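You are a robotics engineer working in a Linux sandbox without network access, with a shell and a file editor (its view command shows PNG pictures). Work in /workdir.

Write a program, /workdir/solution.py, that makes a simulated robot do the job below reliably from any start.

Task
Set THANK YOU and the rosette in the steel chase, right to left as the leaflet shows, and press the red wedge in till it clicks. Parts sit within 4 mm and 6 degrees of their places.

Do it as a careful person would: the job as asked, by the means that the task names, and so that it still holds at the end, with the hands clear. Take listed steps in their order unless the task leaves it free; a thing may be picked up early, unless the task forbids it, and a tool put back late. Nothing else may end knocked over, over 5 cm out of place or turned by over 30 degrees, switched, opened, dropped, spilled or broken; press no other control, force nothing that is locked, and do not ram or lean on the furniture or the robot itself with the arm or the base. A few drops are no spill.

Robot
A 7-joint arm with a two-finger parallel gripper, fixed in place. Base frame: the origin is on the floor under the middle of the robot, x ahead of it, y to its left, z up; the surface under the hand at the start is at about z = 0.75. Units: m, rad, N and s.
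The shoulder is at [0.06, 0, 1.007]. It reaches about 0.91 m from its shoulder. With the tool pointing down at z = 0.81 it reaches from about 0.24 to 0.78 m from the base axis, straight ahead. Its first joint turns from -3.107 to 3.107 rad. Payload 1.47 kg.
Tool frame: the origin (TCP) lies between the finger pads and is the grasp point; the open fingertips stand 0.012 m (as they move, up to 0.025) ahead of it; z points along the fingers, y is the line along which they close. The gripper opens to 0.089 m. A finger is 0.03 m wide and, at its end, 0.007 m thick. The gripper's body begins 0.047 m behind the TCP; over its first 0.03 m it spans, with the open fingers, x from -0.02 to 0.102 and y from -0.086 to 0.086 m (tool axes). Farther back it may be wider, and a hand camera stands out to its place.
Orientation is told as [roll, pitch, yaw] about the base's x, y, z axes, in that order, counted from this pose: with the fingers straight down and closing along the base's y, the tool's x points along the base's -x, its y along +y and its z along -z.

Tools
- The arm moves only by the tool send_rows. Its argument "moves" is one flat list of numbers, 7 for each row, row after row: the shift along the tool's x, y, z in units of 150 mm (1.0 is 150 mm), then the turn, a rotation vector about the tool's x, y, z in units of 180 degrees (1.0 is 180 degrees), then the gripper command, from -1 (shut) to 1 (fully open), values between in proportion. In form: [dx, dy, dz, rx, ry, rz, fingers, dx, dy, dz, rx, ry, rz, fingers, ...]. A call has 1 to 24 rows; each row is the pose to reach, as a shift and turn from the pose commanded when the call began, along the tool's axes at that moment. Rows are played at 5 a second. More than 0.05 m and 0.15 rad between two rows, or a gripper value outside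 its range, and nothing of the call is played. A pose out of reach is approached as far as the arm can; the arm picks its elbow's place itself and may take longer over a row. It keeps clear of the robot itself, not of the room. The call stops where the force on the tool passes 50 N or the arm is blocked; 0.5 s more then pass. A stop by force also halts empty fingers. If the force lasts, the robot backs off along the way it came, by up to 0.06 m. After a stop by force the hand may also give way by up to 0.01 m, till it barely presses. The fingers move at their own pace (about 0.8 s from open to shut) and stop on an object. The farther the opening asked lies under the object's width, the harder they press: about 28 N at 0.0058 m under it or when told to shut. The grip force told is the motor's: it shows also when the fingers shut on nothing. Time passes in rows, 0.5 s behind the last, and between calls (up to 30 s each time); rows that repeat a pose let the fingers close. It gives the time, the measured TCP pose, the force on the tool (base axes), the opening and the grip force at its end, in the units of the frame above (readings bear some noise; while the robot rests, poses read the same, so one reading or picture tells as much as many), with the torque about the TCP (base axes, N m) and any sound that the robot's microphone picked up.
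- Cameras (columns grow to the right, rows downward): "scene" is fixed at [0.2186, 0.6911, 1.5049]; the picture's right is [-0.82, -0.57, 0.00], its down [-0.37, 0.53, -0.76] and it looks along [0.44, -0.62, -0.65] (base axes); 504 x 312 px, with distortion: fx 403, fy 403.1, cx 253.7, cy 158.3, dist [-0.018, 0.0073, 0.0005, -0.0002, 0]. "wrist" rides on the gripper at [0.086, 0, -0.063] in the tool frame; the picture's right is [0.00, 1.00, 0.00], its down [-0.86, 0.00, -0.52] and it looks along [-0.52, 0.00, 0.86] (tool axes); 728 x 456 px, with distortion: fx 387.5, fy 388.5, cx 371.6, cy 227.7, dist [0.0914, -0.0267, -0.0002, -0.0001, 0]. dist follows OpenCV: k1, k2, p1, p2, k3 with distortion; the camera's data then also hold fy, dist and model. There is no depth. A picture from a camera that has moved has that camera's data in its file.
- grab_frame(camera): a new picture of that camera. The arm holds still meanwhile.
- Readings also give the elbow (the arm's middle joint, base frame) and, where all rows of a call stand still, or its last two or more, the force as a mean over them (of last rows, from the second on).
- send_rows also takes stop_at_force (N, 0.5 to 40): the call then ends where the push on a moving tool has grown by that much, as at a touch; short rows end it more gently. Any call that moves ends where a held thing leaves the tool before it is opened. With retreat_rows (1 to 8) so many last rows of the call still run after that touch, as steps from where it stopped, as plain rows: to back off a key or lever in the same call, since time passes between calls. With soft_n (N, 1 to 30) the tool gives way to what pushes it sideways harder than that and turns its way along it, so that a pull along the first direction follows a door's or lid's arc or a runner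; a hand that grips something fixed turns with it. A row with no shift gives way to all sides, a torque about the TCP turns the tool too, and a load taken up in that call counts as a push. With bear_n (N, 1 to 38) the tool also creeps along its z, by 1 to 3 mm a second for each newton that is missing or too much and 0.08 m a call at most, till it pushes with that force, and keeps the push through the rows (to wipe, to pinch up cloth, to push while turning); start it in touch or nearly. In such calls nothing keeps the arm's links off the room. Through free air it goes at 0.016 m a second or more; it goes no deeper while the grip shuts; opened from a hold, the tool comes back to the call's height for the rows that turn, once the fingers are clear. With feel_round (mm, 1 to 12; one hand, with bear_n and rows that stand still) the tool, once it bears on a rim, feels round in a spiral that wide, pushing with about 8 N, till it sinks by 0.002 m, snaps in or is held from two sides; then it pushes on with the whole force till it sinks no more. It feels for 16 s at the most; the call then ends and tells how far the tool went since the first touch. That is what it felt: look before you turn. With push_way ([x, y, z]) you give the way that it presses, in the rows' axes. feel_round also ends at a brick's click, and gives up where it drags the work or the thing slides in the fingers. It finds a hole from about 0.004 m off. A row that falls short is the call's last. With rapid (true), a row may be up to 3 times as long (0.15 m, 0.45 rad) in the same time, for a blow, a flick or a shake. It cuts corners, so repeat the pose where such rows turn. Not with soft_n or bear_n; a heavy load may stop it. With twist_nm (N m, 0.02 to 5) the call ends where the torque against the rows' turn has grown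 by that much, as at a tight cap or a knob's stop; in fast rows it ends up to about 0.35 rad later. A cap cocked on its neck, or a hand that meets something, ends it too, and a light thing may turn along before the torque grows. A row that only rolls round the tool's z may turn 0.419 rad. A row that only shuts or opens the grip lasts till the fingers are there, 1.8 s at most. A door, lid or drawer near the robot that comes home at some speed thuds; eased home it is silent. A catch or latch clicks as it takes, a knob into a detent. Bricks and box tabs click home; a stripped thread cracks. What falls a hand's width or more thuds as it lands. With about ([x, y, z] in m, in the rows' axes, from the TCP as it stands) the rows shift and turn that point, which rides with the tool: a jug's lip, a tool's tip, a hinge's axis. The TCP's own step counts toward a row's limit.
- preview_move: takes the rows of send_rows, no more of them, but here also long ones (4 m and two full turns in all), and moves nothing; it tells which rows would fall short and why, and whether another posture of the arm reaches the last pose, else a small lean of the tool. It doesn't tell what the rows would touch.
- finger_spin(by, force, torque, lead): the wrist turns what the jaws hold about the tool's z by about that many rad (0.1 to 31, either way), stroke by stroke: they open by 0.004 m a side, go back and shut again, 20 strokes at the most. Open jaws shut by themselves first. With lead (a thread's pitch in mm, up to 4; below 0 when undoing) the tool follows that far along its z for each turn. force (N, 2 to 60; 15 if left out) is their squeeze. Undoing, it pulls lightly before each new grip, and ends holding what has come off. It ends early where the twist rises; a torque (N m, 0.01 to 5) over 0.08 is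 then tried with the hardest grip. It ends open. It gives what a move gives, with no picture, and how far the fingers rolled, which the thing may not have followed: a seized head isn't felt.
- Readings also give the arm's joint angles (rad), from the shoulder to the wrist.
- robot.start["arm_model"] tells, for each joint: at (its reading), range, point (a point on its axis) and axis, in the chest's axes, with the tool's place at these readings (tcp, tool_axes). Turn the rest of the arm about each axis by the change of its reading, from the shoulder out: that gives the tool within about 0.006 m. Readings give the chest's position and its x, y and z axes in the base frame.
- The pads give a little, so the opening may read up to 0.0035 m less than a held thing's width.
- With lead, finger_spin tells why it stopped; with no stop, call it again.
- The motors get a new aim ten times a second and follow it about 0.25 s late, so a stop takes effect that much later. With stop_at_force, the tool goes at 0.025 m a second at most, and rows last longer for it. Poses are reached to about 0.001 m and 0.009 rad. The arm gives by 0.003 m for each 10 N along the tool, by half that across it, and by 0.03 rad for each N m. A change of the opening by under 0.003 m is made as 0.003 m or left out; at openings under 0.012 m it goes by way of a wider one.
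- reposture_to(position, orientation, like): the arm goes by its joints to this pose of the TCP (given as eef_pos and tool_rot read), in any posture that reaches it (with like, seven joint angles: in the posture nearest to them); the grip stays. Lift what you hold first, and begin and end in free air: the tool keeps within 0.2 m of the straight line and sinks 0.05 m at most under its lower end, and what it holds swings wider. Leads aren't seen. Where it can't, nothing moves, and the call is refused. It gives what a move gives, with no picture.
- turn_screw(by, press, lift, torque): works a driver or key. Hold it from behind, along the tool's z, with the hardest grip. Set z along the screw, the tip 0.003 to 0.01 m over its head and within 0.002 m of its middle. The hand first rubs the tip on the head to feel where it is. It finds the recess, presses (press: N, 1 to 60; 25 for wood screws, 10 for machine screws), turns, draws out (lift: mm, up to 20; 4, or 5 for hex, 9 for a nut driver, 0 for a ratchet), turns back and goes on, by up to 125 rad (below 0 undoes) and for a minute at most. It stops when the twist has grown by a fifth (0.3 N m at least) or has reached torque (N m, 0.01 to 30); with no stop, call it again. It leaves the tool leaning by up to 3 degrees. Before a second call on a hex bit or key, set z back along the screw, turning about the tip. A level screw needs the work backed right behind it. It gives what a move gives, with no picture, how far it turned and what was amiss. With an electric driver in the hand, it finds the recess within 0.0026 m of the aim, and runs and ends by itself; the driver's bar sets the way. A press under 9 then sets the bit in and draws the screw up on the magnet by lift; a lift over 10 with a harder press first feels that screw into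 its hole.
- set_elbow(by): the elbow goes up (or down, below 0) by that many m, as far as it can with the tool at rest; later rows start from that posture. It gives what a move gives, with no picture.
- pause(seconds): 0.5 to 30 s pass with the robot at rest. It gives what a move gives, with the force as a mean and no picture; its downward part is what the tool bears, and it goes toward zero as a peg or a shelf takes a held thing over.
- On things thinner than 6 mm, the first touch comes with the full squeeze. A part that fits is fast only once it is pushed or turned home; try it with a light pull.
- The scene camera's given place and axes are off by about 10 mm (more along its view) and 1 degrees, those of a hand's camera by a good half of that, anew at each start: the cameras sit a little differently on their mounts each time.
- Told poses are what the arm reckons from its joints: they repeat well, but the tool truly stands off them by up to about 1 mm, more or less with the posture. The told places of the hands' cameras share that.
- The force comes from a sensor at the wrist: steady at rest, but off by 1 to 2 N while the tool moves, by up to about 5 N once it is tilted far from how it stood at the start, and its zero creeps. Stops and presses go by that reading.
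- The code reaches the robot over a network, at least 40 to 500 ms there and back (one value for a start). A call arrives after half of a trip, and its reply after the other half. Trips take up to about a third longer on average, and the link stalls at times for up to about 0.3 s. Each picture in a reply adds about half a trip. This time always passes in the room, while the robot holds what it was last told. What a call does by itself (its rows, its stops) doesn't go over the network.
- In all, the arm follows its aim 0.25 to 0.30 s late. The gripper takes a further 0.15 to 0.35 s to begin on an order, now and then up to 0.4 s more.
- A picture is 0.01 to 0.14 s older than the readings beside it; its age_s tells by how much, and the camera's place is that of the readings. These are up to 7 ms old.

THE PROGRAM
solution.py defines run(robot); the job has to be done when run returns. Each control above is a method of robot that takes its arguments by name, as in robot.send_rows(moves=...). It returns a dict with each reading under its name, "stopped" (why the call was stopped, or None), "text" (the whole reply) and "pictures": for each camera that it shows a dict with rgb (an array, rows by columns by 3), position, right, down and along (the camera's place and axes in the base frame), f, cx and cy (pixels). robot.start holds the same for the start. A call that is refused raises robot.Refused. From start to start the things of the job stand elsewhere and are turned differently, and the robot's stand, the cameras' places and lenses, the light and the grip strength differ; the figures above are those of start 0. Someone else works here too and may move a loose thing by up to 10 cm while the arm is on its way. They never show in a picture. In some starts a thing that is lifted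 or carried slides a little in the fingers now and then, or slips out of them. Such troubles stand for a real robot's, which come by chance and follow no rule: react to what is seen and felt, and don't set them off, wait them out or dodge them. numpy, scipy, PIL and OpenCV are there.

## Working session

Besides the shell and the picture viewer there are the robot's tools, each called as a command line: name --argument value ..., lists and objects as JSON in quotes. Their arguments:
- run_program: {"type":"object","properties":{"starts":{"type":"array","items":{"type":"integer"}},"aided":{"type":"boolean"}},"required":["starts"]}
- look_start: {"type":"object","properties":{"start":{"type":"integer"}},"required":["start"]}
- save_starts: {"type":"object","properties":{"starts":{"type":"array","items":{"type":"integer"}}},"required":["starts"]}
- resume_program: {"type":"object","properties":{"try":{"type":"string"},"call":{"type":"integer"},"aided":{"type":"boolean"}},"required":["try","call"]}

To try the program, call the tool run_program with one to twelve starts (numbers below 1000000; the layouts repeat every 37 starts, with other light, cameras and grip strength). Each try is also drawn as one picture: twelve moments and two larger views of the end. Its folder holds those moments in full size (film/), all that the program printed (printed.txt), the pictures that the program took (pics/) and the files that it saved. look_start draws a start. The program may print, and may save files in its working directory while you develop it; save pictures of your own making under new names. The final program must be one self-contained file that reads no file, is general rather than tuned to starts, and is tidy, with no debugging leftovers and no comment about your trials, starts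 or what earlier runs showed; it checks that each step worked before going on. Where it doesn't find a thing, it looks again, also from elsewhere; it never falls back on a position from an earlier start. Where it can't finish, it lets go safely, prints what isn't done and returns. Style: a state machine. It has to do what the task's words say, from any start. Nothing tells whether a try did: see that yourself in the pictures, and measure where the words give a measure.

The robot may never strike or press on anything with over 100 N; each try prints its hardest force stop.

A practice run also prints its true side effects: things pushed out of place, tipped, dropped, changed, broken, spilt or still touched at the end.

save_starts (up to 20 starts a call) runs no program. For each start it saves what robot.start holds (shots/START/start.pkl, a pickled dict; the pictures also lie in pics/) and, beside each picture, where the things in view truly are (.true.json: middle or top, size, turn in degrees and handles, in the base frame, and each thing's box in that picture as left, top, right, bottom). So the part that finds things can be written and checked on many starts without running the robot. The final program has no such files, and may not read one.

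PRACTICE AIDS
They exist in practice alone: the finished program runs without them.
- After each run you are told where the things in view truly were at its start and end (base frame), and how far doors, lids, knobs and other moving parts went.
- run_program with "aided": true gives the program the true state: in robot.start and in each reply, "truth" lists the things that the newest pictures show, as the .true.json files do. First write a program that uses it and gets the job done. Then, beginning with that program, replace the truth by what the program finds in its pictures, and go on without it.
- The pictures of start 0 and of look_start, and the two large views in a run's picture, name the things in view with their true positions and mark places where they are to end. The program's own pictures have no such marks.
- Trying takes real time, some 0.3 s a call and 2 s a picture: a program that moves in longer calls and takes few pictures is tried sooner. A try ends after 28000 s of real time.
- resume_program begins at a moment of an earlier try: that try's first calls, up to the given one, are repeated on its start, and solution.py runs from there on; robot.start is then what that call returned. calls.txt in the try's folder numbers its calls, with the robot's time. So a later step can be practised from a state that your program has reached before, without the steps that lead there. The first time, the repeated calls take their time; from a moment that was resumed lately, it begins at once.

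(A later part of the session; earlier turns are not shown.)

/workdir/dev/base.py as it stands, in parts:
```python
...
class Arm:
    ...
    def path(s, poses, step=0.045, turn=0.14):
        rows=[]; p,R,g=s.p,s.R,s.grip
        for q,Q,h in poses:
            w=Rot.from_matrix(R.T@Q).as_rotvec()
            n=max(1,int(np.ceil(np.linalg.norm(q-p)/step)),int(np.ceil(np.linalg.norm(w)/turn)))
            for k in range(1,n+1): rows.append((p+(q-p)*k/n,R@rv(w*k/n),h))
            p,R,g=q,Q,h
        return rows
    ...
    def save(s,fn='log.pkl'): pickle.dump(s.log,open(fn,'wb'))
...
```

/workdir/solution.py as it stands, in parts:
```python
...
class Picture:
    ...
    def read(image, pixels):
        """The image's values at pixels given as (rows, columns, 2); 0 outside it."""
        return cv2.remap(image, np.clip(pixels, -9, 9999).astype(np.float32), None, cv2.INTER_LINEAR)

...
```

```bash
cd /workdir/runs; for s in 3170 3323; do echo == $s; ls 027_start$s; cat 027_start$s/printed.txt; grep -n -B8 -A6 pause 027_start$s/calls.txt | cut -c1-200 | awk 'NR<400' | grep -E " (3[4-7][0-9]|6[0-2][0-9])\.[0-9]" | head -40; done
```

```text
== 3170
calls.txt
film
film.png
pics
printed.txt
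solution.py
183-183 341.8 s grab_frame
184-184 343.1 s send_rows
185-185 345.5 s send_rows
186-186 346.8 s send_rows
187-187 348.3 s send_rows
188-188 349.5 s send_rows
189-189 354.2 s send_rows
190-190 357.7 s send_rows
191:191 359.3 s pause
192-192 360.7 s send_rows
193-193 364.3 s send_rows
194-194 364.4 s grab_frame
195-195 369.1 s send_rows
196-196 369.2 s grab_frame
197-197 373.9 s send_rows
328-328 601.5 s send_rows
329:329 602.6 s pause
330-330 602.6 s grab_frame
331-331 604.1 s send_rows
332:332 605.2 s pause
333-333 605.3 s grab_frame
334-334 606.4 s send_rows
335-335 611.0 s send_rows
336-336 612.3 s send_rows
337-337 613.1 s send_rows
338-338 614.6 s send_rows
== 3323
calls.txt
film
film.png
pics
printed.txt
solution.py
185-185 340.6 s send_rows
186-186 343.6 s send_rows
187-187 345.4 s send_rows
188-188 346.7 s send_rows
189-189 348.2 s send_rows
202-202 378.3 s grab_frame
203-203 379.8 s send_rows
315-315 601.5 s send_rows
316-316 601.7 s grab_frame
317-317 603.2 s send_rows
318-318 605.8 s send_rows
319-319 607.1 s send_rows
320-320 608.9 s send_rows
321-321 610.2 s send_rows
322-322 612.0 s send_rows
323:323 613.7 s pause
324-324 615.3 s send_rows
325-325 620.2 s send_rows
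326-326 620.4 s grab_frame
327-327 625.3 s send_rows
328-328 626.3 s send_rows
329-329 626.5 s grab_frame
```

```bash
cd /workdir; grep -n "def recover" -A45 solution.py; grep -n "def carry" -A50 solution.py; ls runs/027_start3170/pics | head -20; ls runs/027_start3170/pics | wc -l
```

```text
1833:    def recover(self):
1834-        """After a motion went wrong: put down what is held, or look for it."""
1835-        self.line_checked = False
1836-        if not self.held:
1837-            return self.survey
1838-        self.arm.pause(1)
1839-        if self.arm.opening > 6 * MM:
1840-            self.move.width = self.arm.opening
1841-            return self.put_aside
1842-        self.part.pose = self.arm.tool * self.held
1843-        self.let_go()
1844-        return self.study
1845-
1846-    # Locking
1847-
1848-    def press(self):
1849-        """Press the wedge down with the shut fingertips until it clicks."""
1850-        arm, bench = self.arm, self.bench
1851-        wedge = bench.named('wedge')
1852-        head = wedge.pose.at(EZ * wedge.shape.half[2])
1853-        poses = [Pose(tool_axes(heading(bench.chase) + quarter * np.pi / 2), head + TIP_AHEAD * EZ)
1854-                 for quarter in range(4)]
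1855-        touch = min((pose for pose in poses if arm.chain.solve(pose) is not None),
1856-                    key=lambda pose: pose.apart(arm.tool)[1], default=None)
1857-        if touch is None or not self.allows('press', 4):
1858-            return self.finish
1859-        self.rise()
1860-        arm.grip(0)
1861-        self.travel(touch)
1862-        arm.line(touch.shifted(5 * MM * EZ), 10 * MM)
1863-        for force in (24, 34):
1864-            arm.line(touch.shifted(-22 * MM * EZ), 1.3 * MM, stop_at_force=force)
1865-            if any(sound in str(arm.reply.get('heard')) for sound in ('snap', 'click')):
1866-                self.locked = True
1867-                break
1868-        self.rise()
1869-        return self.inspect
1870-
1871-    def inspect(self):
1872-        """Read the line once more, after the press."""
1873-        self.arm.asked = FULL_OPENING
1874-        complete = self.read_line(self.look_at_chase()) and self.bench.next_name() is None
1875-        return self.choose if complete else self.survey
1876-
1877-    def finish(self):
1878-        """Put down what is held, take the hand clear, and say what is left undone."""
000_scene.json
000_scene.png
000_wrist.json
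000_wrist.png
005_wrist.json
005_wrist.png
008_wrist.json
008_wrist.png
010_wrist.json
010_wrist.png
013_wrist.json
013_wrist.png
015_wrist.json
015_wrist.png
018_wrist.json
018_wrist.png
020_wrist.json
020_wrist.png
023_wrist.json
023_wrist.png
162
```

```bash
cd /workdir/runs; python3 - <<'E'
from PIL import Image, ImageDraw
import glob, os
rows=[]
for s,c in ((3170,191),(3323,323)):
    fs=sorted(glob.glob(f'027_start{s}/pics/*_wrist.png'))
    n=[int(os.path.basename(f)[:3]) for f in fs]
    before=[f for f,k in zip(fs,n) if k<c][-3:]
    after=[f for f,k in zip(fs,n) if k>c][:3]
    rows.append(before+after)
W,H=546,342
im=Image.new('RGB',(W*3,H*4))
for r,row in enumerate(rows):
    for i,f in enumerate(row):
        t=Image.open(f).convert('RGB').resize((W,H))
        ImageDraw.Draw(t).text((4,4),f,fill=(255,0,0))
        im.paste(t,((i%3)*W,(r*2+i//3)*H))
im.save('/tmp/recov.png')
E
cd /workdir; grep -n "Mishap\|raise \|recover" solution.py | head -40
```

```text
1483:                state = self.recover if self.allows('recover', 12) else self.finish
1499:            raise Snag
1508:            raise Snag
1515:            raise Snag
1519:                raise Snag
1533:            raise Snag
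1705:            raise Snag
1714:            raise Snag
1778:            raise Snag
1794:            raise Snag
1800:                raise Snag
1826:            raise Snag
1833:    def recover(self):
```

View /tmp/recov.png

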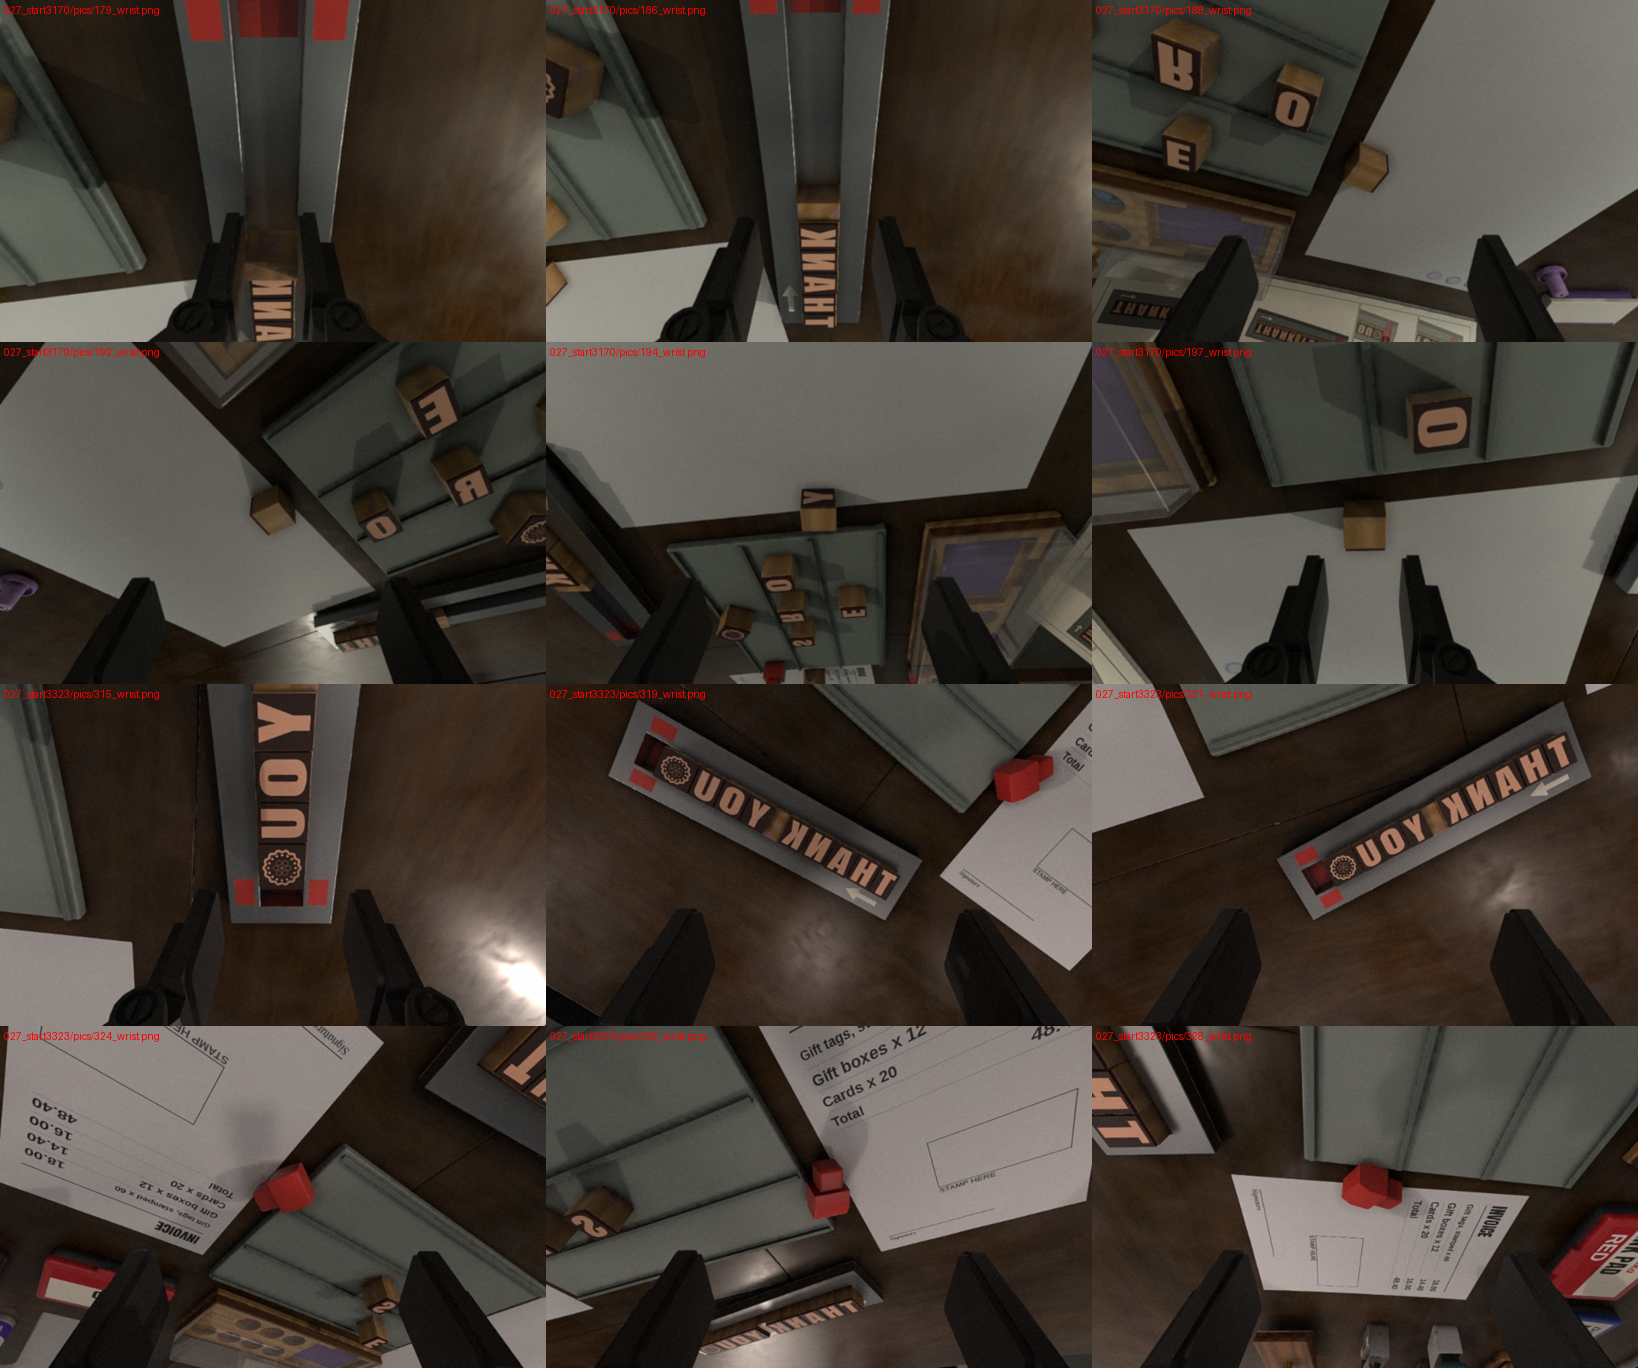

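```bash
cd /workdir/runs; python3 - <<'E'
from PIL import Image, ImageDraw
import glob, os, json
print(open('027_start3170/pics/188_wrist.json').read()[:600])
for d in sorted(glob.glob('027_start*')):
    L=open(d+'/calls.txt').read().splitlines()
    print(d,len(L),L[-1],'pauses',sum('pause' in l for l in L),'pics',len(glob.glob(d+'/pics/*_wrist.png')))
rows=[]
for s,c in ((3170,188),(3323,324)):
    fs=sorted(glob.glob(f'027_start{s}/pics/*_wrist.png'))
    n=[int(os.path.basename(f)[:3]) for f in fs]
    rows.append([f for f,k in zip(fs,n) if k<=c][-8:])
W,H=455,285
im=Image.new('RGB',(W*4,H*4))
for r,row in enumerate(rows):
    for i,f in enumerate(row):
        t=Image.open(f).convert('RGB').resize((W,H))
        ImageDraw.Draw(t).text((4,4),f,fill=(255,0,0))
        im.paste(t,((i%4)*W,(r*2+i//4)*H))
im.save('/tmp/recov2.png')
E
sed -n 1470,1540p /workdir/solution.py; sed -n 1660,1832p /workdir/solution.py
```

```text
{"position": [0.5584, 0.1126, 0.9059], "right": [-0.3906, 0.9205, -0.004], "down": [0.6771, 0.2902, 0.6762], "along": [0.6237, 0.2614, -0.7367], "f": 387.5, "cx": 371.6, "cy": 227.7, "fy": 388.5, "dist": [0.0914, -0.0267, -0.0002, -0.0001, 0], "model": "radial", "age_s": 0.046}
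027_start3016 334 334 667.6 s send_rows pauses 22 pics 69
027_start3054 336 336 633.9 s send_rows pauses 23 pics 70
027_start3093 331 331 582.8 s send_rows pauses 22 pics 69
027_start3131 341 341 658.1 s send_rows pauses 23 pics 74
027_start3170 351 351 635.0 s send_rows pauses 23 pics 80
027_start3208 339 339 610.4 s send_rows pauses 22 pics 75
027_start3247 306 306 559.9 s send_rows pauses 22 pics 64
027_start3285 323 323 583.6 s send_rows pauses 22 pics 68
027_start3323 373 373 713.5 s send_rows pauses 23 pics 78
027_start3362 359 359 733.3 s send_rows pauses 22 pics 71
027_start3400 332 332 619.1 s send_rows pauses 22 pics 69
027_start3439 369 369 718.6 s send_rows pauses 23 pics 81
        self.planner = Planner(self.bench, self.arm.chain)
        self.refusal = robot.Refused
        self.part = self.move = self.held = None
        self.count, self.twists = Counter(), itertools.cycle((0, 0.35, -0.35, 0.6, -0.6, 0.15))
        self.calibrated = self.line_checked = self.locked = False
        self.studied, self.unconfirmed = set(), None

    def run(self):
        state = self.survey
        while state:
            try:
                state = state()
            except (Snag, self.refusal):
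                state = self.recover if self.allows('recover', 12) else self.finish

    def allows(self, what, limit):
        self.count[what] += 1
        return self.count[what] <= limit

    # Motions

    def load(self):
        """The hand and what it holds, in the tool frame."""
        boxes = hand_boxes(self.arm.opening) + hand_boxes(self.arm.asked)
        return boxes + self.move.part.shape.boxes.placed(self.held) if self.held else boxes

    def rise(self):
        goal = self.bench.aloft(self.arm.aim, self.load())
        if goal.p[2] > self.arm.aim.p[2] + MM and not self.arm.line(goal, 12 * MM):
            raise Snag

    def travel(self, goal):
        """Go over everything to the goal, or to the free height above it."""
        self.rise()
        arm, load = self.arm, self.load()
        goal = self.bench.aloft(goal, load)
        joints = arm.chain.solve(goal, 0)
        if joints is None:
            raise Snag
        if abs(arm.joints[2]) > np.pi / 2 and not self.held:
            self.reposture(goal, joints)
        arm.mind_elbow()
        way = [self.bench.aloft(pose, load, 0.6 * EZ - 0.8 * EX) for pose in arm.swing(goal, joints)]
        arm.follow(way + way[-1:], (24 if self.held else 45) * MM)
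        if arm.reply['stopped']:
            raise Snag
        if not self.is_at(goal):
            self.reposture(goal, joints)
            if not (arm.line(goal) and self.is_at(goal)):
                raise Snag

    def is_at(self, goal):
        return self.arm.tool.is_near(goal, 3 * MM, 0.03)

    def drawn_in(self, pose):
        """The pose, raised high and drawn towards the robot."""
        inward = np.clip(np.hypot(*pose.p[:2]) - 0.55, 0, None) * unit(pose.p * (1, 1, 0))
        return pose.shifted(EZ * max(0, DESK + 0.22 - pose.p[2]) - inward)

    def reposture(self, goal, joints):
        """Unwind the arm, high above the desk."""
        self.arm.line(self.drawn_in(self.arm.aim), 30 * MM)
        if self.arm.reply['stopped'] or not self.arm.reposture(self.drawn_in(goal), joints):
            raise Snag

    def look(self, target, distance, yaw, pitch):
        """A picture of the target, from as near to the given direction as the arm gets."""
        changes = sorted(itertools.product((0, 0.3, -0.3, 0.6, -0.6), (0, 0.2, 0.4, 0.6, 0.8)), key=np.linalg.norm)
        for aside, steeper in changes:
            pose = viewpoint(target, distance, yaw + aside, min(pitch + steeper, 0.7))
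            raised = self.bench.aloft(pose, self.load())
            pictures += self.look_round(place, distance, yaw + 1.0 * bool(pictures), pitch)
            found = find_parts(pictures, lambda points: bench.in_front(points)
                               & (np.linalg.norm((points - place)[..., :2], axis=-1) < radius),
                               bench.parts, bench.cover())
            bench.parts += found
            self.studied.update(other for other in found if np.linalg.norm(other.pose.p - place) < 40 * MM)
            if any(other.name == part.name or not (other.sure and part.sure) for other in found):
                return self.choose
        return self.survey

    def check_line(self):
        """Read the whole line: after any mishap, and before it is locked."""
        self.arm.asked = FULL_OPENING
        return self.choose if self.read_line(self.look_at_chase()) else self.survey

    # Handling a part

    def pick(self):
        """Take the part if it shows where expected, or if a second study has found it in the same pose."""
        arm, bench, move, part = self.arm, self.bench, self.move, self.part
        self.rise()
        arm.asked = move.opening
        self.planner.attempts.append(part.pose * move.grasp)
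        self.travel(backed_off(part.pose * move.grasp).shifted(EZ * 20 * MM))
        self.studied.discard(part)
        seen = fit_again([arm.picture()], part, bench.cover(part), ON_DESK)
        part.merit = 0
        if seen and seen.pose.is_near(part.pose, 4 * MM, 8 * DEG):
            part.pose = seen.pose
        elif not (self.unconfirmed and self.unconfirmed.is_near(part.pose, 1.5 * MM, 3 * DEG)):
            self.unconfirmed = part.pose
            return self.study
        grip = part.pose * move.grasp
        above = backed_off(grip)
        if not (arm.follow([above, above], 20 * MM) and arm.line(grip, 3 * MM, stop_at_force=7)):
            arm.line(above, 8 * MM)
            return self.study
        arm.grip(0)
        if abs(arm.opening - move.width) > (1.5 if part.sure else 4.5) * MM:
            arm.grip(max(move.opening, arm.opening + 6 * MM))
            arm.line(above, 8 * MM)
            return self.study
        move.width, self.held = arm.opening, move.grasp.inverse()
        bench.parts.remove(part)
        if not arm.line(above, 6 * MM):
            raise Snag
        return self.align if move.sets else self.park

    def park(self):
        """Put the held part down on the free desk."""
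        arm, move = self.arm, self.move
        goal = (move.goal * self.held.inverse()).shifted(EZ * 0.8 * MM)
        self.travel(goal)
        if not (arm.line(goal.shifted(EZ * 14 * MM)) and self.still_held()):
            raise Snag
        arm.line(goal, 1.5 * MM, stop_at_force=5)
        self.part.pose = move.goal
        self.let_go()
        self.bench.parts.append(self.part)
        self.rise()
        if not self.part.sure:
            return self.study
        self.studied.add(self.part)
        return self.choose

    def measure_hold(self):
        """See how the part sits in the fingers and where the chase is; gives the next state if either is lost."""
        arm, bench = self.arm, self.bench
        arm.pause()
        picture = arm.picture()
        seen = fit_held(picture, replace(self.part, pose=arm.tool * self.held))
        if seen is None:
            return self.put_aside
        self.held = arm.tool.inverse() * seen.pose
        sideways = leeway((0, 5, 0), (0, 0, 3), bench.chase.R)
        chase, support = fit_chase([picture], bench.chase, seen.boxes + boxes_of(bench.parts), (3, 2, 1.5, 1), sideways)
        if support < 0.45:
            return self.seek_chase
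        bench.move_chase(chase)
        return None

    def tool_for(self, x, y, z):
        """The tool's pose that has the held part this far from its place, along the chase's axes."""
        return self.bench.chase * Pose(p=(x, y, z)) * self.move.goal * self.held.inverse()

    def lead_in(self):
        return 0 if self.part.name == 'wedge' else LEAD_IN

    def align(self):
        """Bring the held part over the channel, a little short of its place."""
        self.travel(self.tool_for(-self.lead_in(), 0, 0))
        self.count['insert'] = 0
        return self.measure_hold() or self.insert

    def seek_chase(self):
        """Find the chase anew, with the part still in the fingers."""
        bench = self.bench
        if not self.allows('seek chase', 6):
            return self.put_aside
        pictures = [picture for aside in (0.5, -0.5)
                    for picture in self.look(bench.chase.p, 0.36, bearing(bench.chase.p) + aside, 0.45)]
        chase = find_chase(pictures) if pictures else None
        if chase is None:
            return self.put_aside
        bench.move_chase(chase)
        if not self.read_line(self.look_at_chase()) or bench.next_name() != self.part.name:
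            return self.put_aside
        return self.align if self.planner.reaches(self.move, chase * self.move.goal) else self.put_aside

    def insert(self):
        """Lower the part between the rails, and slide it up to the one before."""
        arm, bench, part = self.arm, self.bench, self.part
        if not self.allows('insert', 7):
            return self.put_aside
        aside = (0, 0, 0.4, -0.4, 0.8, -0.8, 0)[self.count['insert'] - 1] * MM
        lead, rails = self.lead_in(), CHASE_TOP - CHASE_FLOOR
        entry = rails + (17 * MM if part.name == 'wedge' else 3.5 * MM)
        if not arm.line(self.tool_for(-lead, aside, entry), 10 * MM):
            raise Snag
        trouble = self.measure_hold()
        if trouble:
            return trouble
        hand = hand_boxes(self.move.width + 2 * RELEASE_PLAY, self.move.width - 3 * MM)
        low = next((low for low in np.array([0, 1.5, 3]) * MM + RELEASE_HEIGHT
                    if hand.placed(self.tool_for(0, 0, low)).gap(bench.obstacles()) > -0.7 * MM), None)
        if low is None or arm.chain.solve(self.tool_for(0, 0, low), 0.03) is None:
            return self.put_aside
        start = self.tool_for(-lead, aside, entry)

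        def in_line(tool):
            foot = (tool * self.held).p - EZ * part.shape.half[2]
            return (abs(bench.chase.local(foot)[1] - aside) < 0.2 * MM and abs(turn_of(tool.R @ start.R.T)[2]) < 0.007)

        if not (arm.line(start) and arm.settle(start, in_line)):
            raise Snag
        end = self.tool_for(-lead, aside, low)
        for _ in range(2):
            if arm.line(Pose(arm.aim.R, np.r_[arm.aim.p[:2], end.p[2]]), 1.2 * MM, stop_at_force=5):
                break
            if not self.still_held():
                raise Snag
            if arm.tool.p[2] - end.p[2] + low > rails - 3 * MM:
                return self.insert
        if lead:
            arm.line(Pose(arm.aim.R, arm.aim.p + (self.tool_for(0, aside, low).p - end.p)), 1.5 * MM, stop_at_force=4)
        part.pose = self.tool_for(0, 0, 0) * self.held
        self.let_go()
        bench.parts.append(part)
        self.rise()
        return self.check_set

    def check_set(self):
        """See whether the part just let go stands in its place."""
        bench, part = self.bench, self.part
        self.arm.grip(50 * MM)
        seen = fit_in_line([self.arm.picture()], part, bench.cover(part))
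        self.line_checked = bench.is_set(seen) and part.name != LINE[-2]
        if not bench.is_set(seen):
            return self.study
        part.pose = seen.pose
        return self.choose

    def put_aside(self):
        """Put down a part that cannot be set as it is held."""
        self.line_checked = False
        if not self.still_held():
            raise Snag
        self.rise()
        up = SIDES[(SIDES @ (self.arm.tool.R[2] @ self.held.R)).argmax()]
        self.move.grasp = self.held.inverse()
        self.move.goal = next(self.planner.parkings(self.move, up), None)
        return self.park if self.move.goal else self.finish
```

View /tmp/recov2.png

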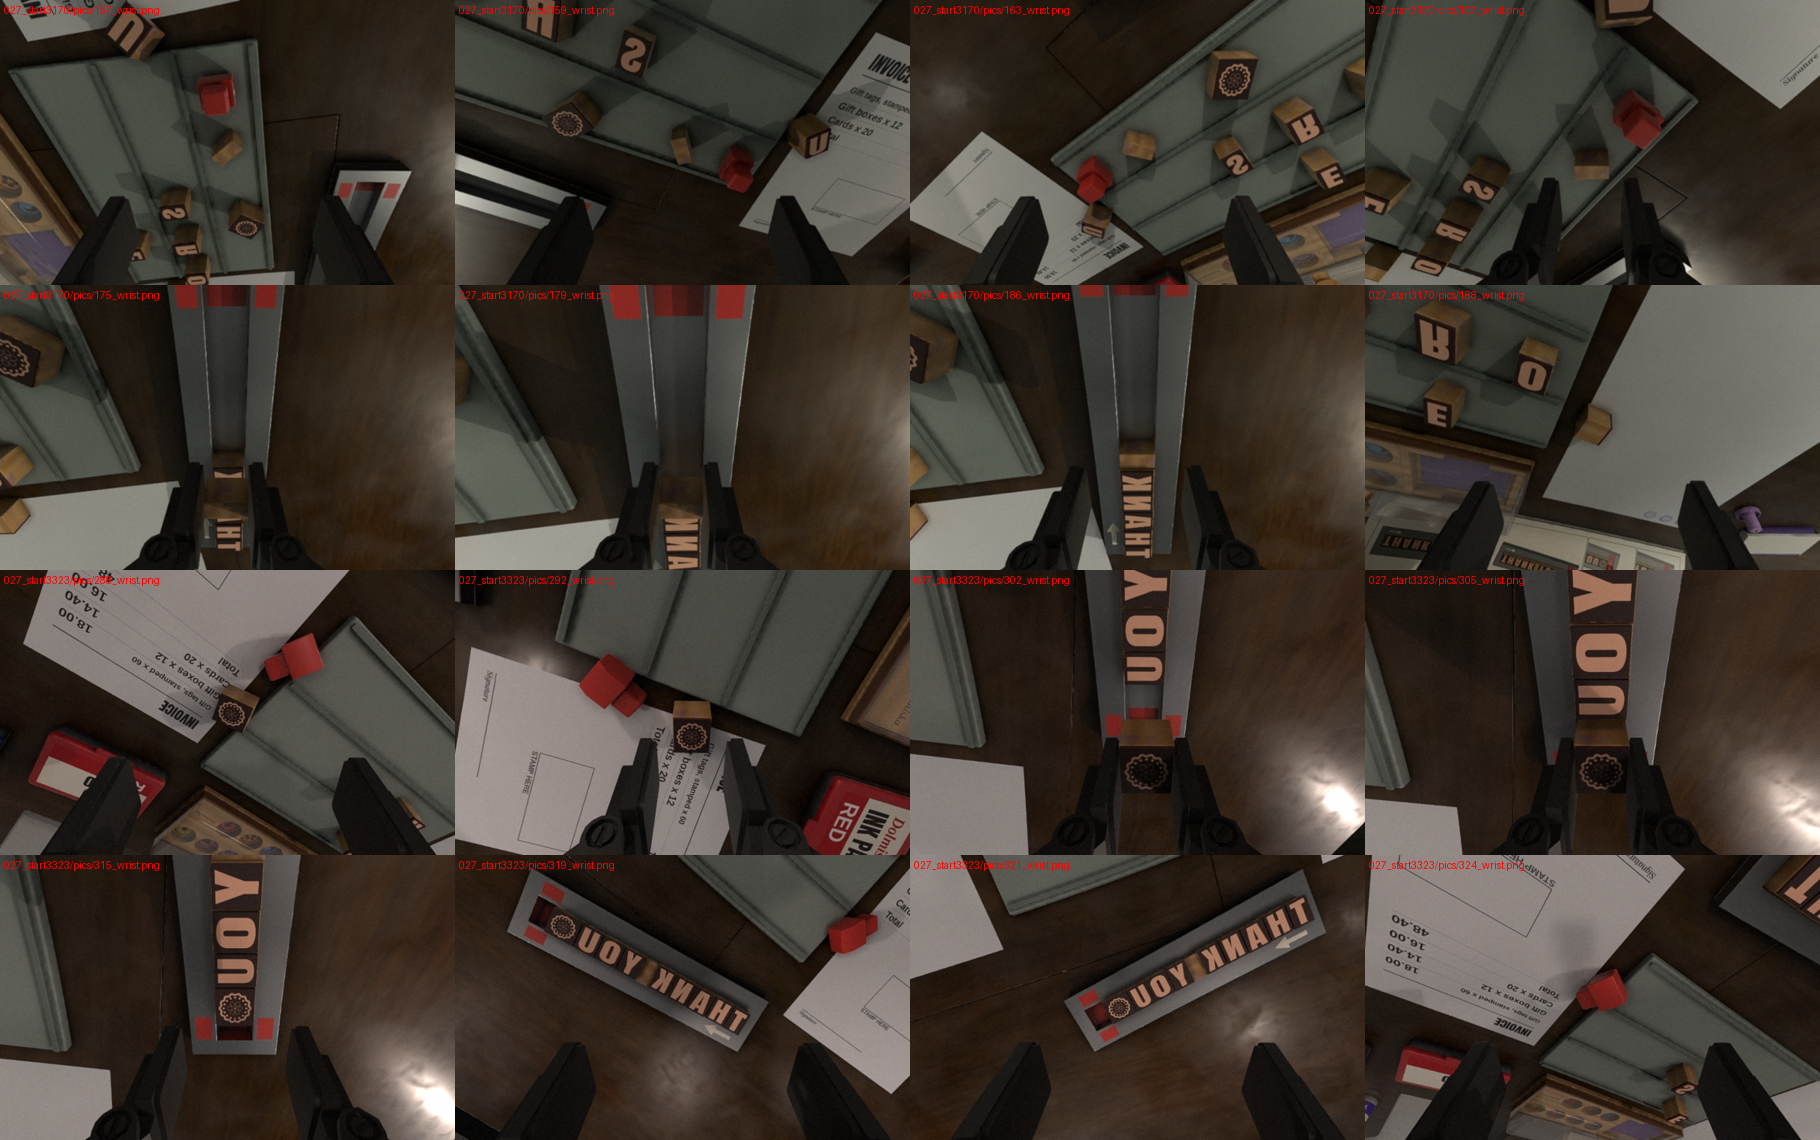

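```bash
cd /workdir/runs; python3 - <<'E'
from PIL import Image, ImageDraw
import glob, os, json
def load(s):
    L=[l.split() for l in open(f'027_start{s}/calls.txt').read().splitlines()]
    fs=sorted(glob.glob(f'027_start{s}/pics/*_wrist.png'))
    g=[i for i,l in enumerate(L) if l[3]=='grab_frame']
    return L,fs,g
for s in (3016,3054,3093,3131,3170,3208,3247,3285,3323,3362,3400,3439):
    L,fs,g=load(s)
    print(s,'grabs',len(g),'wrist pics',len(fs)-1,'scene',len(glob.glob(f'027_start{s}/pics/*_scene.png'))-1)
    print('   pauses at',[(int(l[0]),round(float(l[1])),'' if L[i+1][3]=='grab_frame' else 'R') for i,l in enumerate(L) if l[3]=='pause'])
L,fs,g=load(3170)
print([(L[i][0],os.path.basename(f)[:3]) for i,f in zip(g,fs[1:])])
E
```

```text
3016 grabs 68 wrist pics 68 scene 0
   pauses at [(29, 90, ''), (32, 94, ''), (54, 130, ''), (57, 134, ''), (77, 172, ''), (80, 175, ''), (98, 208, ''), (101, 212, ''), (125, 255, ''), (128, 258, ''), (156, 312, ''), (159, 316, ''), (186, 368, ''), (189, 372, ''), (207, 406, ''), (210, 409, ''), (229, 443, ''), (232, 446, ''), (251, 483, ''), (254, 487, ''), (312, 626, ''), (315, 630, '')]
3054 grabs 69 wrist pics 69 scene 0
   pauses at [(31, 97, ''), (34, 100, ''), (52, 132, ''), (55, 135, ''), (75, 168, ''), (78, 171, ''), (99, 207, ''), (102, 211, ''), (125, 252, ''), (128, 256, ''), (153, 304, ''), (156, 307, ''), (175, 346, ''), (178, 349, ''), (197, 382, ''), (200, 385, ''), (239, 465, ''), (242, 468, ''), (248, 476, ''), (266, 508, ''), (269, 511, ''), (312, 596, ''), (315, 599, '')]
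3093 grabs 68 wrist pics 68 scene 0
   pauses at [(30, 90, ''), (33, 92, ''), (54, 126, ''), (57, 129, ''), (74, 155, ''), (77, 158, ''), (100, 195, ''), (103, 198, ''), (120, 224, ''), (123, 226, ''), (149, 270, ''), (152, 272, ''), (194, 352, ''), (197, 355, ''), (215, 384, ''), (218, 387, ''), (239, 420, ''), (242, 423, ''), (260, 450, ''), (263, 453, ''), (309, 546, ''), (312, 549, '')]
3131 grabs 73 wrist pics 73 scene 0
   pauses at [(49, 142, ''), (52, 146, ''), (70, 178, ''), (73, 181, ''), (92, 218, ''), (95, 221, ''), (113, 254, ''), (116, 258, ''), (134, 288, ''), (137, 291, ''), (165, 344, ''), (168, 347, ''), (173, 353, ''), (193, 382, ''), (196, 386, ''), (214, 417, ''), (217, 420, ''), (236, 451, ''), (239, 454, ''), (256, 483, ''), (259, 486, ''), (315, 613, ''), (318, 616, '')]
3170 grabs 79 wrist pics 79 scene 0
   pauses at [(30, 90, ''), (33, 92, ''), (51, 121, ''), (54, 124, ''), (72, 152, ''), (75, 155, ''), (94, 190, ''), (97, 193, ''), (116, 228, ''), (119, 230, ''), (148, 279, ''), (151, 281, ''), (191, 359, 'R'), (220, 423, ''), (223, 425, ''), (242, 458, ''), (245, 460, ''), (273, 516, ''), (276, 518, ''), (296, 548, ''), (299, 551, ''), (329, 603, ''), (332, 605, '')]
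3208 grabs 74 wrist pics 74 scene 0
   pauses at [(29, 84, ''), (32, 87, ''), (50, 115, ''), (53, 118, ''), (78, 155, ''), (81, 158, ''), (99, 189, ''), (102, 192, ''), (125, 228, ''), (128, 230, ''), (153, 275, ''), (156, 278, ''), (191, 352, ''), (194, 355, ''), (213, 387, ''), (216, 390, ''), (234, 419, ''), (237, 423, ''), (264, 478, ''), (267, 481, ''), (312, 571, ''), (315, 574, '')]
3247 grabs 63 wrist pics 63 scene 0
   pauses at [(31, 93, ''), (34, 96, ''), (52, 129, ''), (55, 132, ''), (73, 166, ''), (76, 169, ''), (94, 200, ''), (97, 203, ''), (117, 239, ''), (120, 243, ''), (154, 304, ''), (157, 307, ''), (179, 339, ''), (182, 342, ''), (200, 372, ''), (203, 376, ''), (221, 406, ''), (224, 409, ''), (244, 443, ''), (247, 446, ''), (282, 518, ''), (285, 521, '')]
3285 grabs 67 wrist pics 67 scene 0
   pauses at [(32, 91, ''), (35, 94, ''), (54, 125, ''), (57, 128, ''), (77, 162, ''), (80, 166, ''), (111, 220, ''), (114, 223, ''), (134, 257, ''), (137, 261, ''), (162, 307, ''), (165, 310, ''), (185, 344, ''), (188, 347, ''), (207, 383, ''), (210, 386, ''), (229, 415, ''), (232, 418, ''), (250, 447, ''), (253, 450, ''), (298, 547, ''), (301, 550, '')]
3323 grabs 77 wrist pics 77 scene 0
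   pauses at [(31, 91, ''), (34, 94, ''), (53, 127, ''), (56, 131, ''), (77, 169, ''), (80, 173, ''), (104, 214, ''), (107, 218, ''), (126, 248, ''), (129, 252, ''), (158, 304, ''), (161, 307, ''), (180, 336, ''), (183, 339, ''), (210, 396, ''), (213, 400, ''), (231, 432, ''), (234, 435, ''), (262, 494, ''), (265, 497, ''), (323, 614, 'R'), (346, 668, ''), (349, 671, '')]
3362 grabs 70 wrist pics 70 scene 0
   pauses at [(32, 101, ''), (35, 105, ''), (54, 142, ''), (57, 145, ''), (77, 183, ''), (80, 187, ''), (132, 305, ''), (135, 309, ''), (154, 342, ''), (157, 346, ''), (183, 397, ''), (186, 400, ''), (206, 434, ''), (209, 438, ''), (227, 473, ''), (230, 476, ''), (253, 517, ''), (256, 520, ''), (276, 556, ''), (279, 560, ''), (337, 694, ''), (340, 697, '')]
3400 grabs 68 wrist pics 68 scene 0
   pauses at [(34, 96, ''), (37, 99, ''), (59, 134, ''), (62, 137, ''), (80, 169, ''), (83, 172, ''), (102, 205, ''), (105, 207, ''), (122, 233, ''), (125, 236, ''), (182, 376, ''), (185, 379, ''), (202, 403, ''), (205, 405, ''), (223, 434, ''), (226, 436, ''), (245, 467, ''), (248, 470, ''), (272, 514, ''), (275, 517, ''), (310, 585, ''), (313, 587, '')]
3439 grabs 80 wrist pics 80 scene 0
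   pauses at [(39, 118, ''), (42, 121, ''), (109, 268, ''), (112, 272, ''), (130, 305, ''), (133, 308, ''), (151, 340, ''), (154, 344, ''), (175, 376, ''), (178, 379, ''), (203, 429, ''), (206, 433, ''), (224, 460, ''), (227, 463, ''), (248, 498, ''), (251, 502, ''), (269, 532, ''), (272, 535, ''), (291, 566, ''), (294, 569, ''), (341, 670, ''), (344, 673, ''), (350, 683, '')]
[('4', '005'), ('6', '008'), ('8', '010'), ('10', '013'), ('12', '015'), ('14', '018'), ('16', '020'), ('18', '023'), ('20', '025'), ('22', '028'), ('31', '039'), ('34', '042'), ('41', '051'), ('43', '054'), ('52', '065'), ('55', '068'), ('63', '077'), ('65', '080'), ('73', '089'), ('76', '092'), ('83', '100'), ('86', '104'), ('95', '115'), ('98', '118'), ('105', '126'), ('108', '129'), ('117', '140'), ('120', '143'), ('131', '155'), ('133', '157'), ('135', '159'), ('138', '163'), ('141', '167'), ('149', '175'), ('152', '179'), ('159', '186'), ('161', '188'), ('164', '192'), ('166', '194'), ('169', '197'), ('183', '213'), ('194', '225'), ('196', '227'), ('199', '231'), ('201', '233'), ('203', '235'), ('205', '237'), ('208', '241'), ('210', '243'), ('213', '246'), ('221', '255'), ('224', '258'), ('231', '265'), ('234', '269'), ('243', '278'), ('246', '281'), ('253', '289'), ('255', '291'), ('257', '293'), ('260', '296'), ('264', '301'), ('274', '311'), ('277', '314'), ('286', '324'), ('288', '326'), ('297', '336'), ('300', '339'), ('307', '346'), ('309', '348'), ('311', '350'), ('313', '352'), ('316', '356'), ('319', '359'), ('322', '362'), ('330', '370'), ('333', '373'), ('341', '382'), ('348', '389'), ('350', '391')]
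```

```bash
cd /workdir/runs; python3 - <<'E'
from PIL import Image, ImageDraw
import glob
def load(s):
    L=[l.split() for l in open(f'027_start{s}/calls.txt').read().splitlines()]
    fs=sorted(glob.glob(f'027_start{s}/pics/*_wrist.png'))[1:]
    g=[(int(l[0]),float(l[1])) for l in L if l[3]=='grab_frame']
    return list(zip(g,fs))
def sheet(cases,name,nb,na):
    W,H=455,285
    n=nb+na
    im=Image.new('RGB',(W*4,H*len(cases)*((n+3)//4)))
    for r,(s,c) in enumerate(cases):
        P=load(s)
        row=[p for p in P if p[0][0]<c][-nb:]+[p for p in P if p[0][0]>c][:na]
        for i,(g,f) in enumerate(row):
            t=Image.open(f).convert('RGB').resize((W,H))
            ImageDraw.Draw(t).text((4,4),f'{s} call {g[0]} t={g[1]} '+('before' if g[0]<c else 'AFTER'),fill=(255,255,0))
            im.paste(t,((i%4)*W,(r*((n+3)//4)+i//4)*H))
    im.save(name)
sheet([(3170,191),(3323,323)],'/tmp/a.png',3,5)
sheet([(3054,248),(3131,173),(3439,350)],'/tmp/b.png',2,2)
E
for p in "3054 236 260" "3131 162 186" "3439 338 369" "3170 168 196" "3323 305 328"; do set -- $p; echo == $1; sed -n "$2,$3p" 027_start$1/calls.txt | tr '\n' ';'; echo; done
```

```text
== 3054
236 459.3 s send_rows;237 460.6 s send_rows;238 464.0 s send_rows;239 465.2 s pause;240 465.4 s grab_frame;241 467.2 s send_rows;242 468.4 s pause;243 468.6 s grab_frame;244 469.8 s send_rows;245 471.1 s send_rows;246 473.3 s send_rows;247 474.2 s send_rows;248 475.5 s pause;249 475.7 s grab_frame;250 476.8 s send_rows;251 479.6 s send_rows;252 481.1 s send_rows;253 482.6 s send_rows;254 484.2 s send_rows;255 485.8 s send_rows;256 486.0 s grab_frame;257 491.9 s send_rows;258 494.5 s send_rows;259 494.8 s grab_frame;260 496.3 s send_rows;
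== 3131
162 333.1 s send_rows;163 338.0 s send_rows;164 342.8 s send_rows;165 344.0 s pause;166 344.2 s grab_frame;167 346.0 s send_rows;168 347.2 s pause;169 347.5 s grab_frame;170 348.6 s send_rows;171 350.6 s send_rows;172 351.5 s send_rows;173 352.8 s pause;174 353.1 s grab_frame;175 354.2 s send_rows;176 355.6 s send_rows;177 356.9 s send_rows;178 358.3 s send_rows;179 361.0 s send_rows;180 362.8 s send_rows;181 364.1 s send_rows;182 365.7 s send_rows;183 367.1 s send_rows;184 367.3 s grab_frame;185 370.2 s send_rows;186 370.4 s grab_frame;
== 3439
338 664.3 s send_rows;339 665.6 s send_rows;340 669.0 s send_rows;341 670.2 s pause;342 670.4 s grab_frame;343 672.0 s send_rows;344 673.2 s pause;345 673.4 s grab_frame;346 674.7 s send_rows;347 676.0 s send_rows;348 680.4 s send_rows;349 681.5 s send_rows;350 682.7 s pause;351 682.9 s grab_frame;352 684.2 s send_rows;353 689.0 s send_rows;354 690.1 s send_rows;355 691.9 s send_rows;356 693.4 s send_rows;357 694.9 s send_rows;358 695.1 s grab_frame;359 697.0 s send_rows;360 698.8 s send_rows;361 699.7 s send_rows;362 703.4 s send_rows;363 704.5 s send_rows;364 709.5 s send_rows;365 711.6 s send_rows;366 711.9 s grab_frame;367 716.6 s send_rows;368 716.8 s grab_frame;369 718.6 s send_rows;
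== 3170
168 312.9 s send_rows;169 313.0 s grab_frame;170 314.3 s send_rows;171 316.7 s send_rows;172 317.9 s send_rows;173 319.5 s send_rows;174 320.8 s send_rows;175 325.5 s send_rows;176 328.5 s send_rows;177 329.6 s send_rows;178 332.4 s send_rows;179 333.9 s send_rows;180 335.5 s send_rows;181 340.3 s send_rows;182 341.7 s send_rows;183 341.8 s grab_frame;184 343.1 s send_rows;185 345.5 s send_rows;186 346.8 s send_rows;187 348.3 s send_rows;188 349.5 s send_rows;189 354.2 s send_rows;190 357.7 s send_rows;191 359.3 s pause;192 360.7 s send_rows;193 364.3 s send_rows;194 364.4 s grab_frame;195 369.1 s send_rows;196 369.2 s grab_frame;
== 3323
305 578.6 s send_rows;306 579.9 s send_rows;307 581.7 s send_rows;308 583.0 s send_rows;309 587.9 s send_rows;310 588.8 s send_rows;311 590.2 s send_rows;312 592.9 s send_rows;313 594.3 s send_rows;314 596.0 s send_rows;315 601.5 s send_rows;316 601.7 s grab_frame;317 603.2 s send_rows;318 605.8 s send_rows;319 607.1 s send_rows;320 608.9 s send_rows;321 610.2 s send_rows;322 612.0 s send_rows;323 613.7 s pause;324 615.3 s send_rows;325 620.2 s send_rows;326 620.4 s grab_frame;327 625.3 s send_rows;328 626.3 s send_rows;
```

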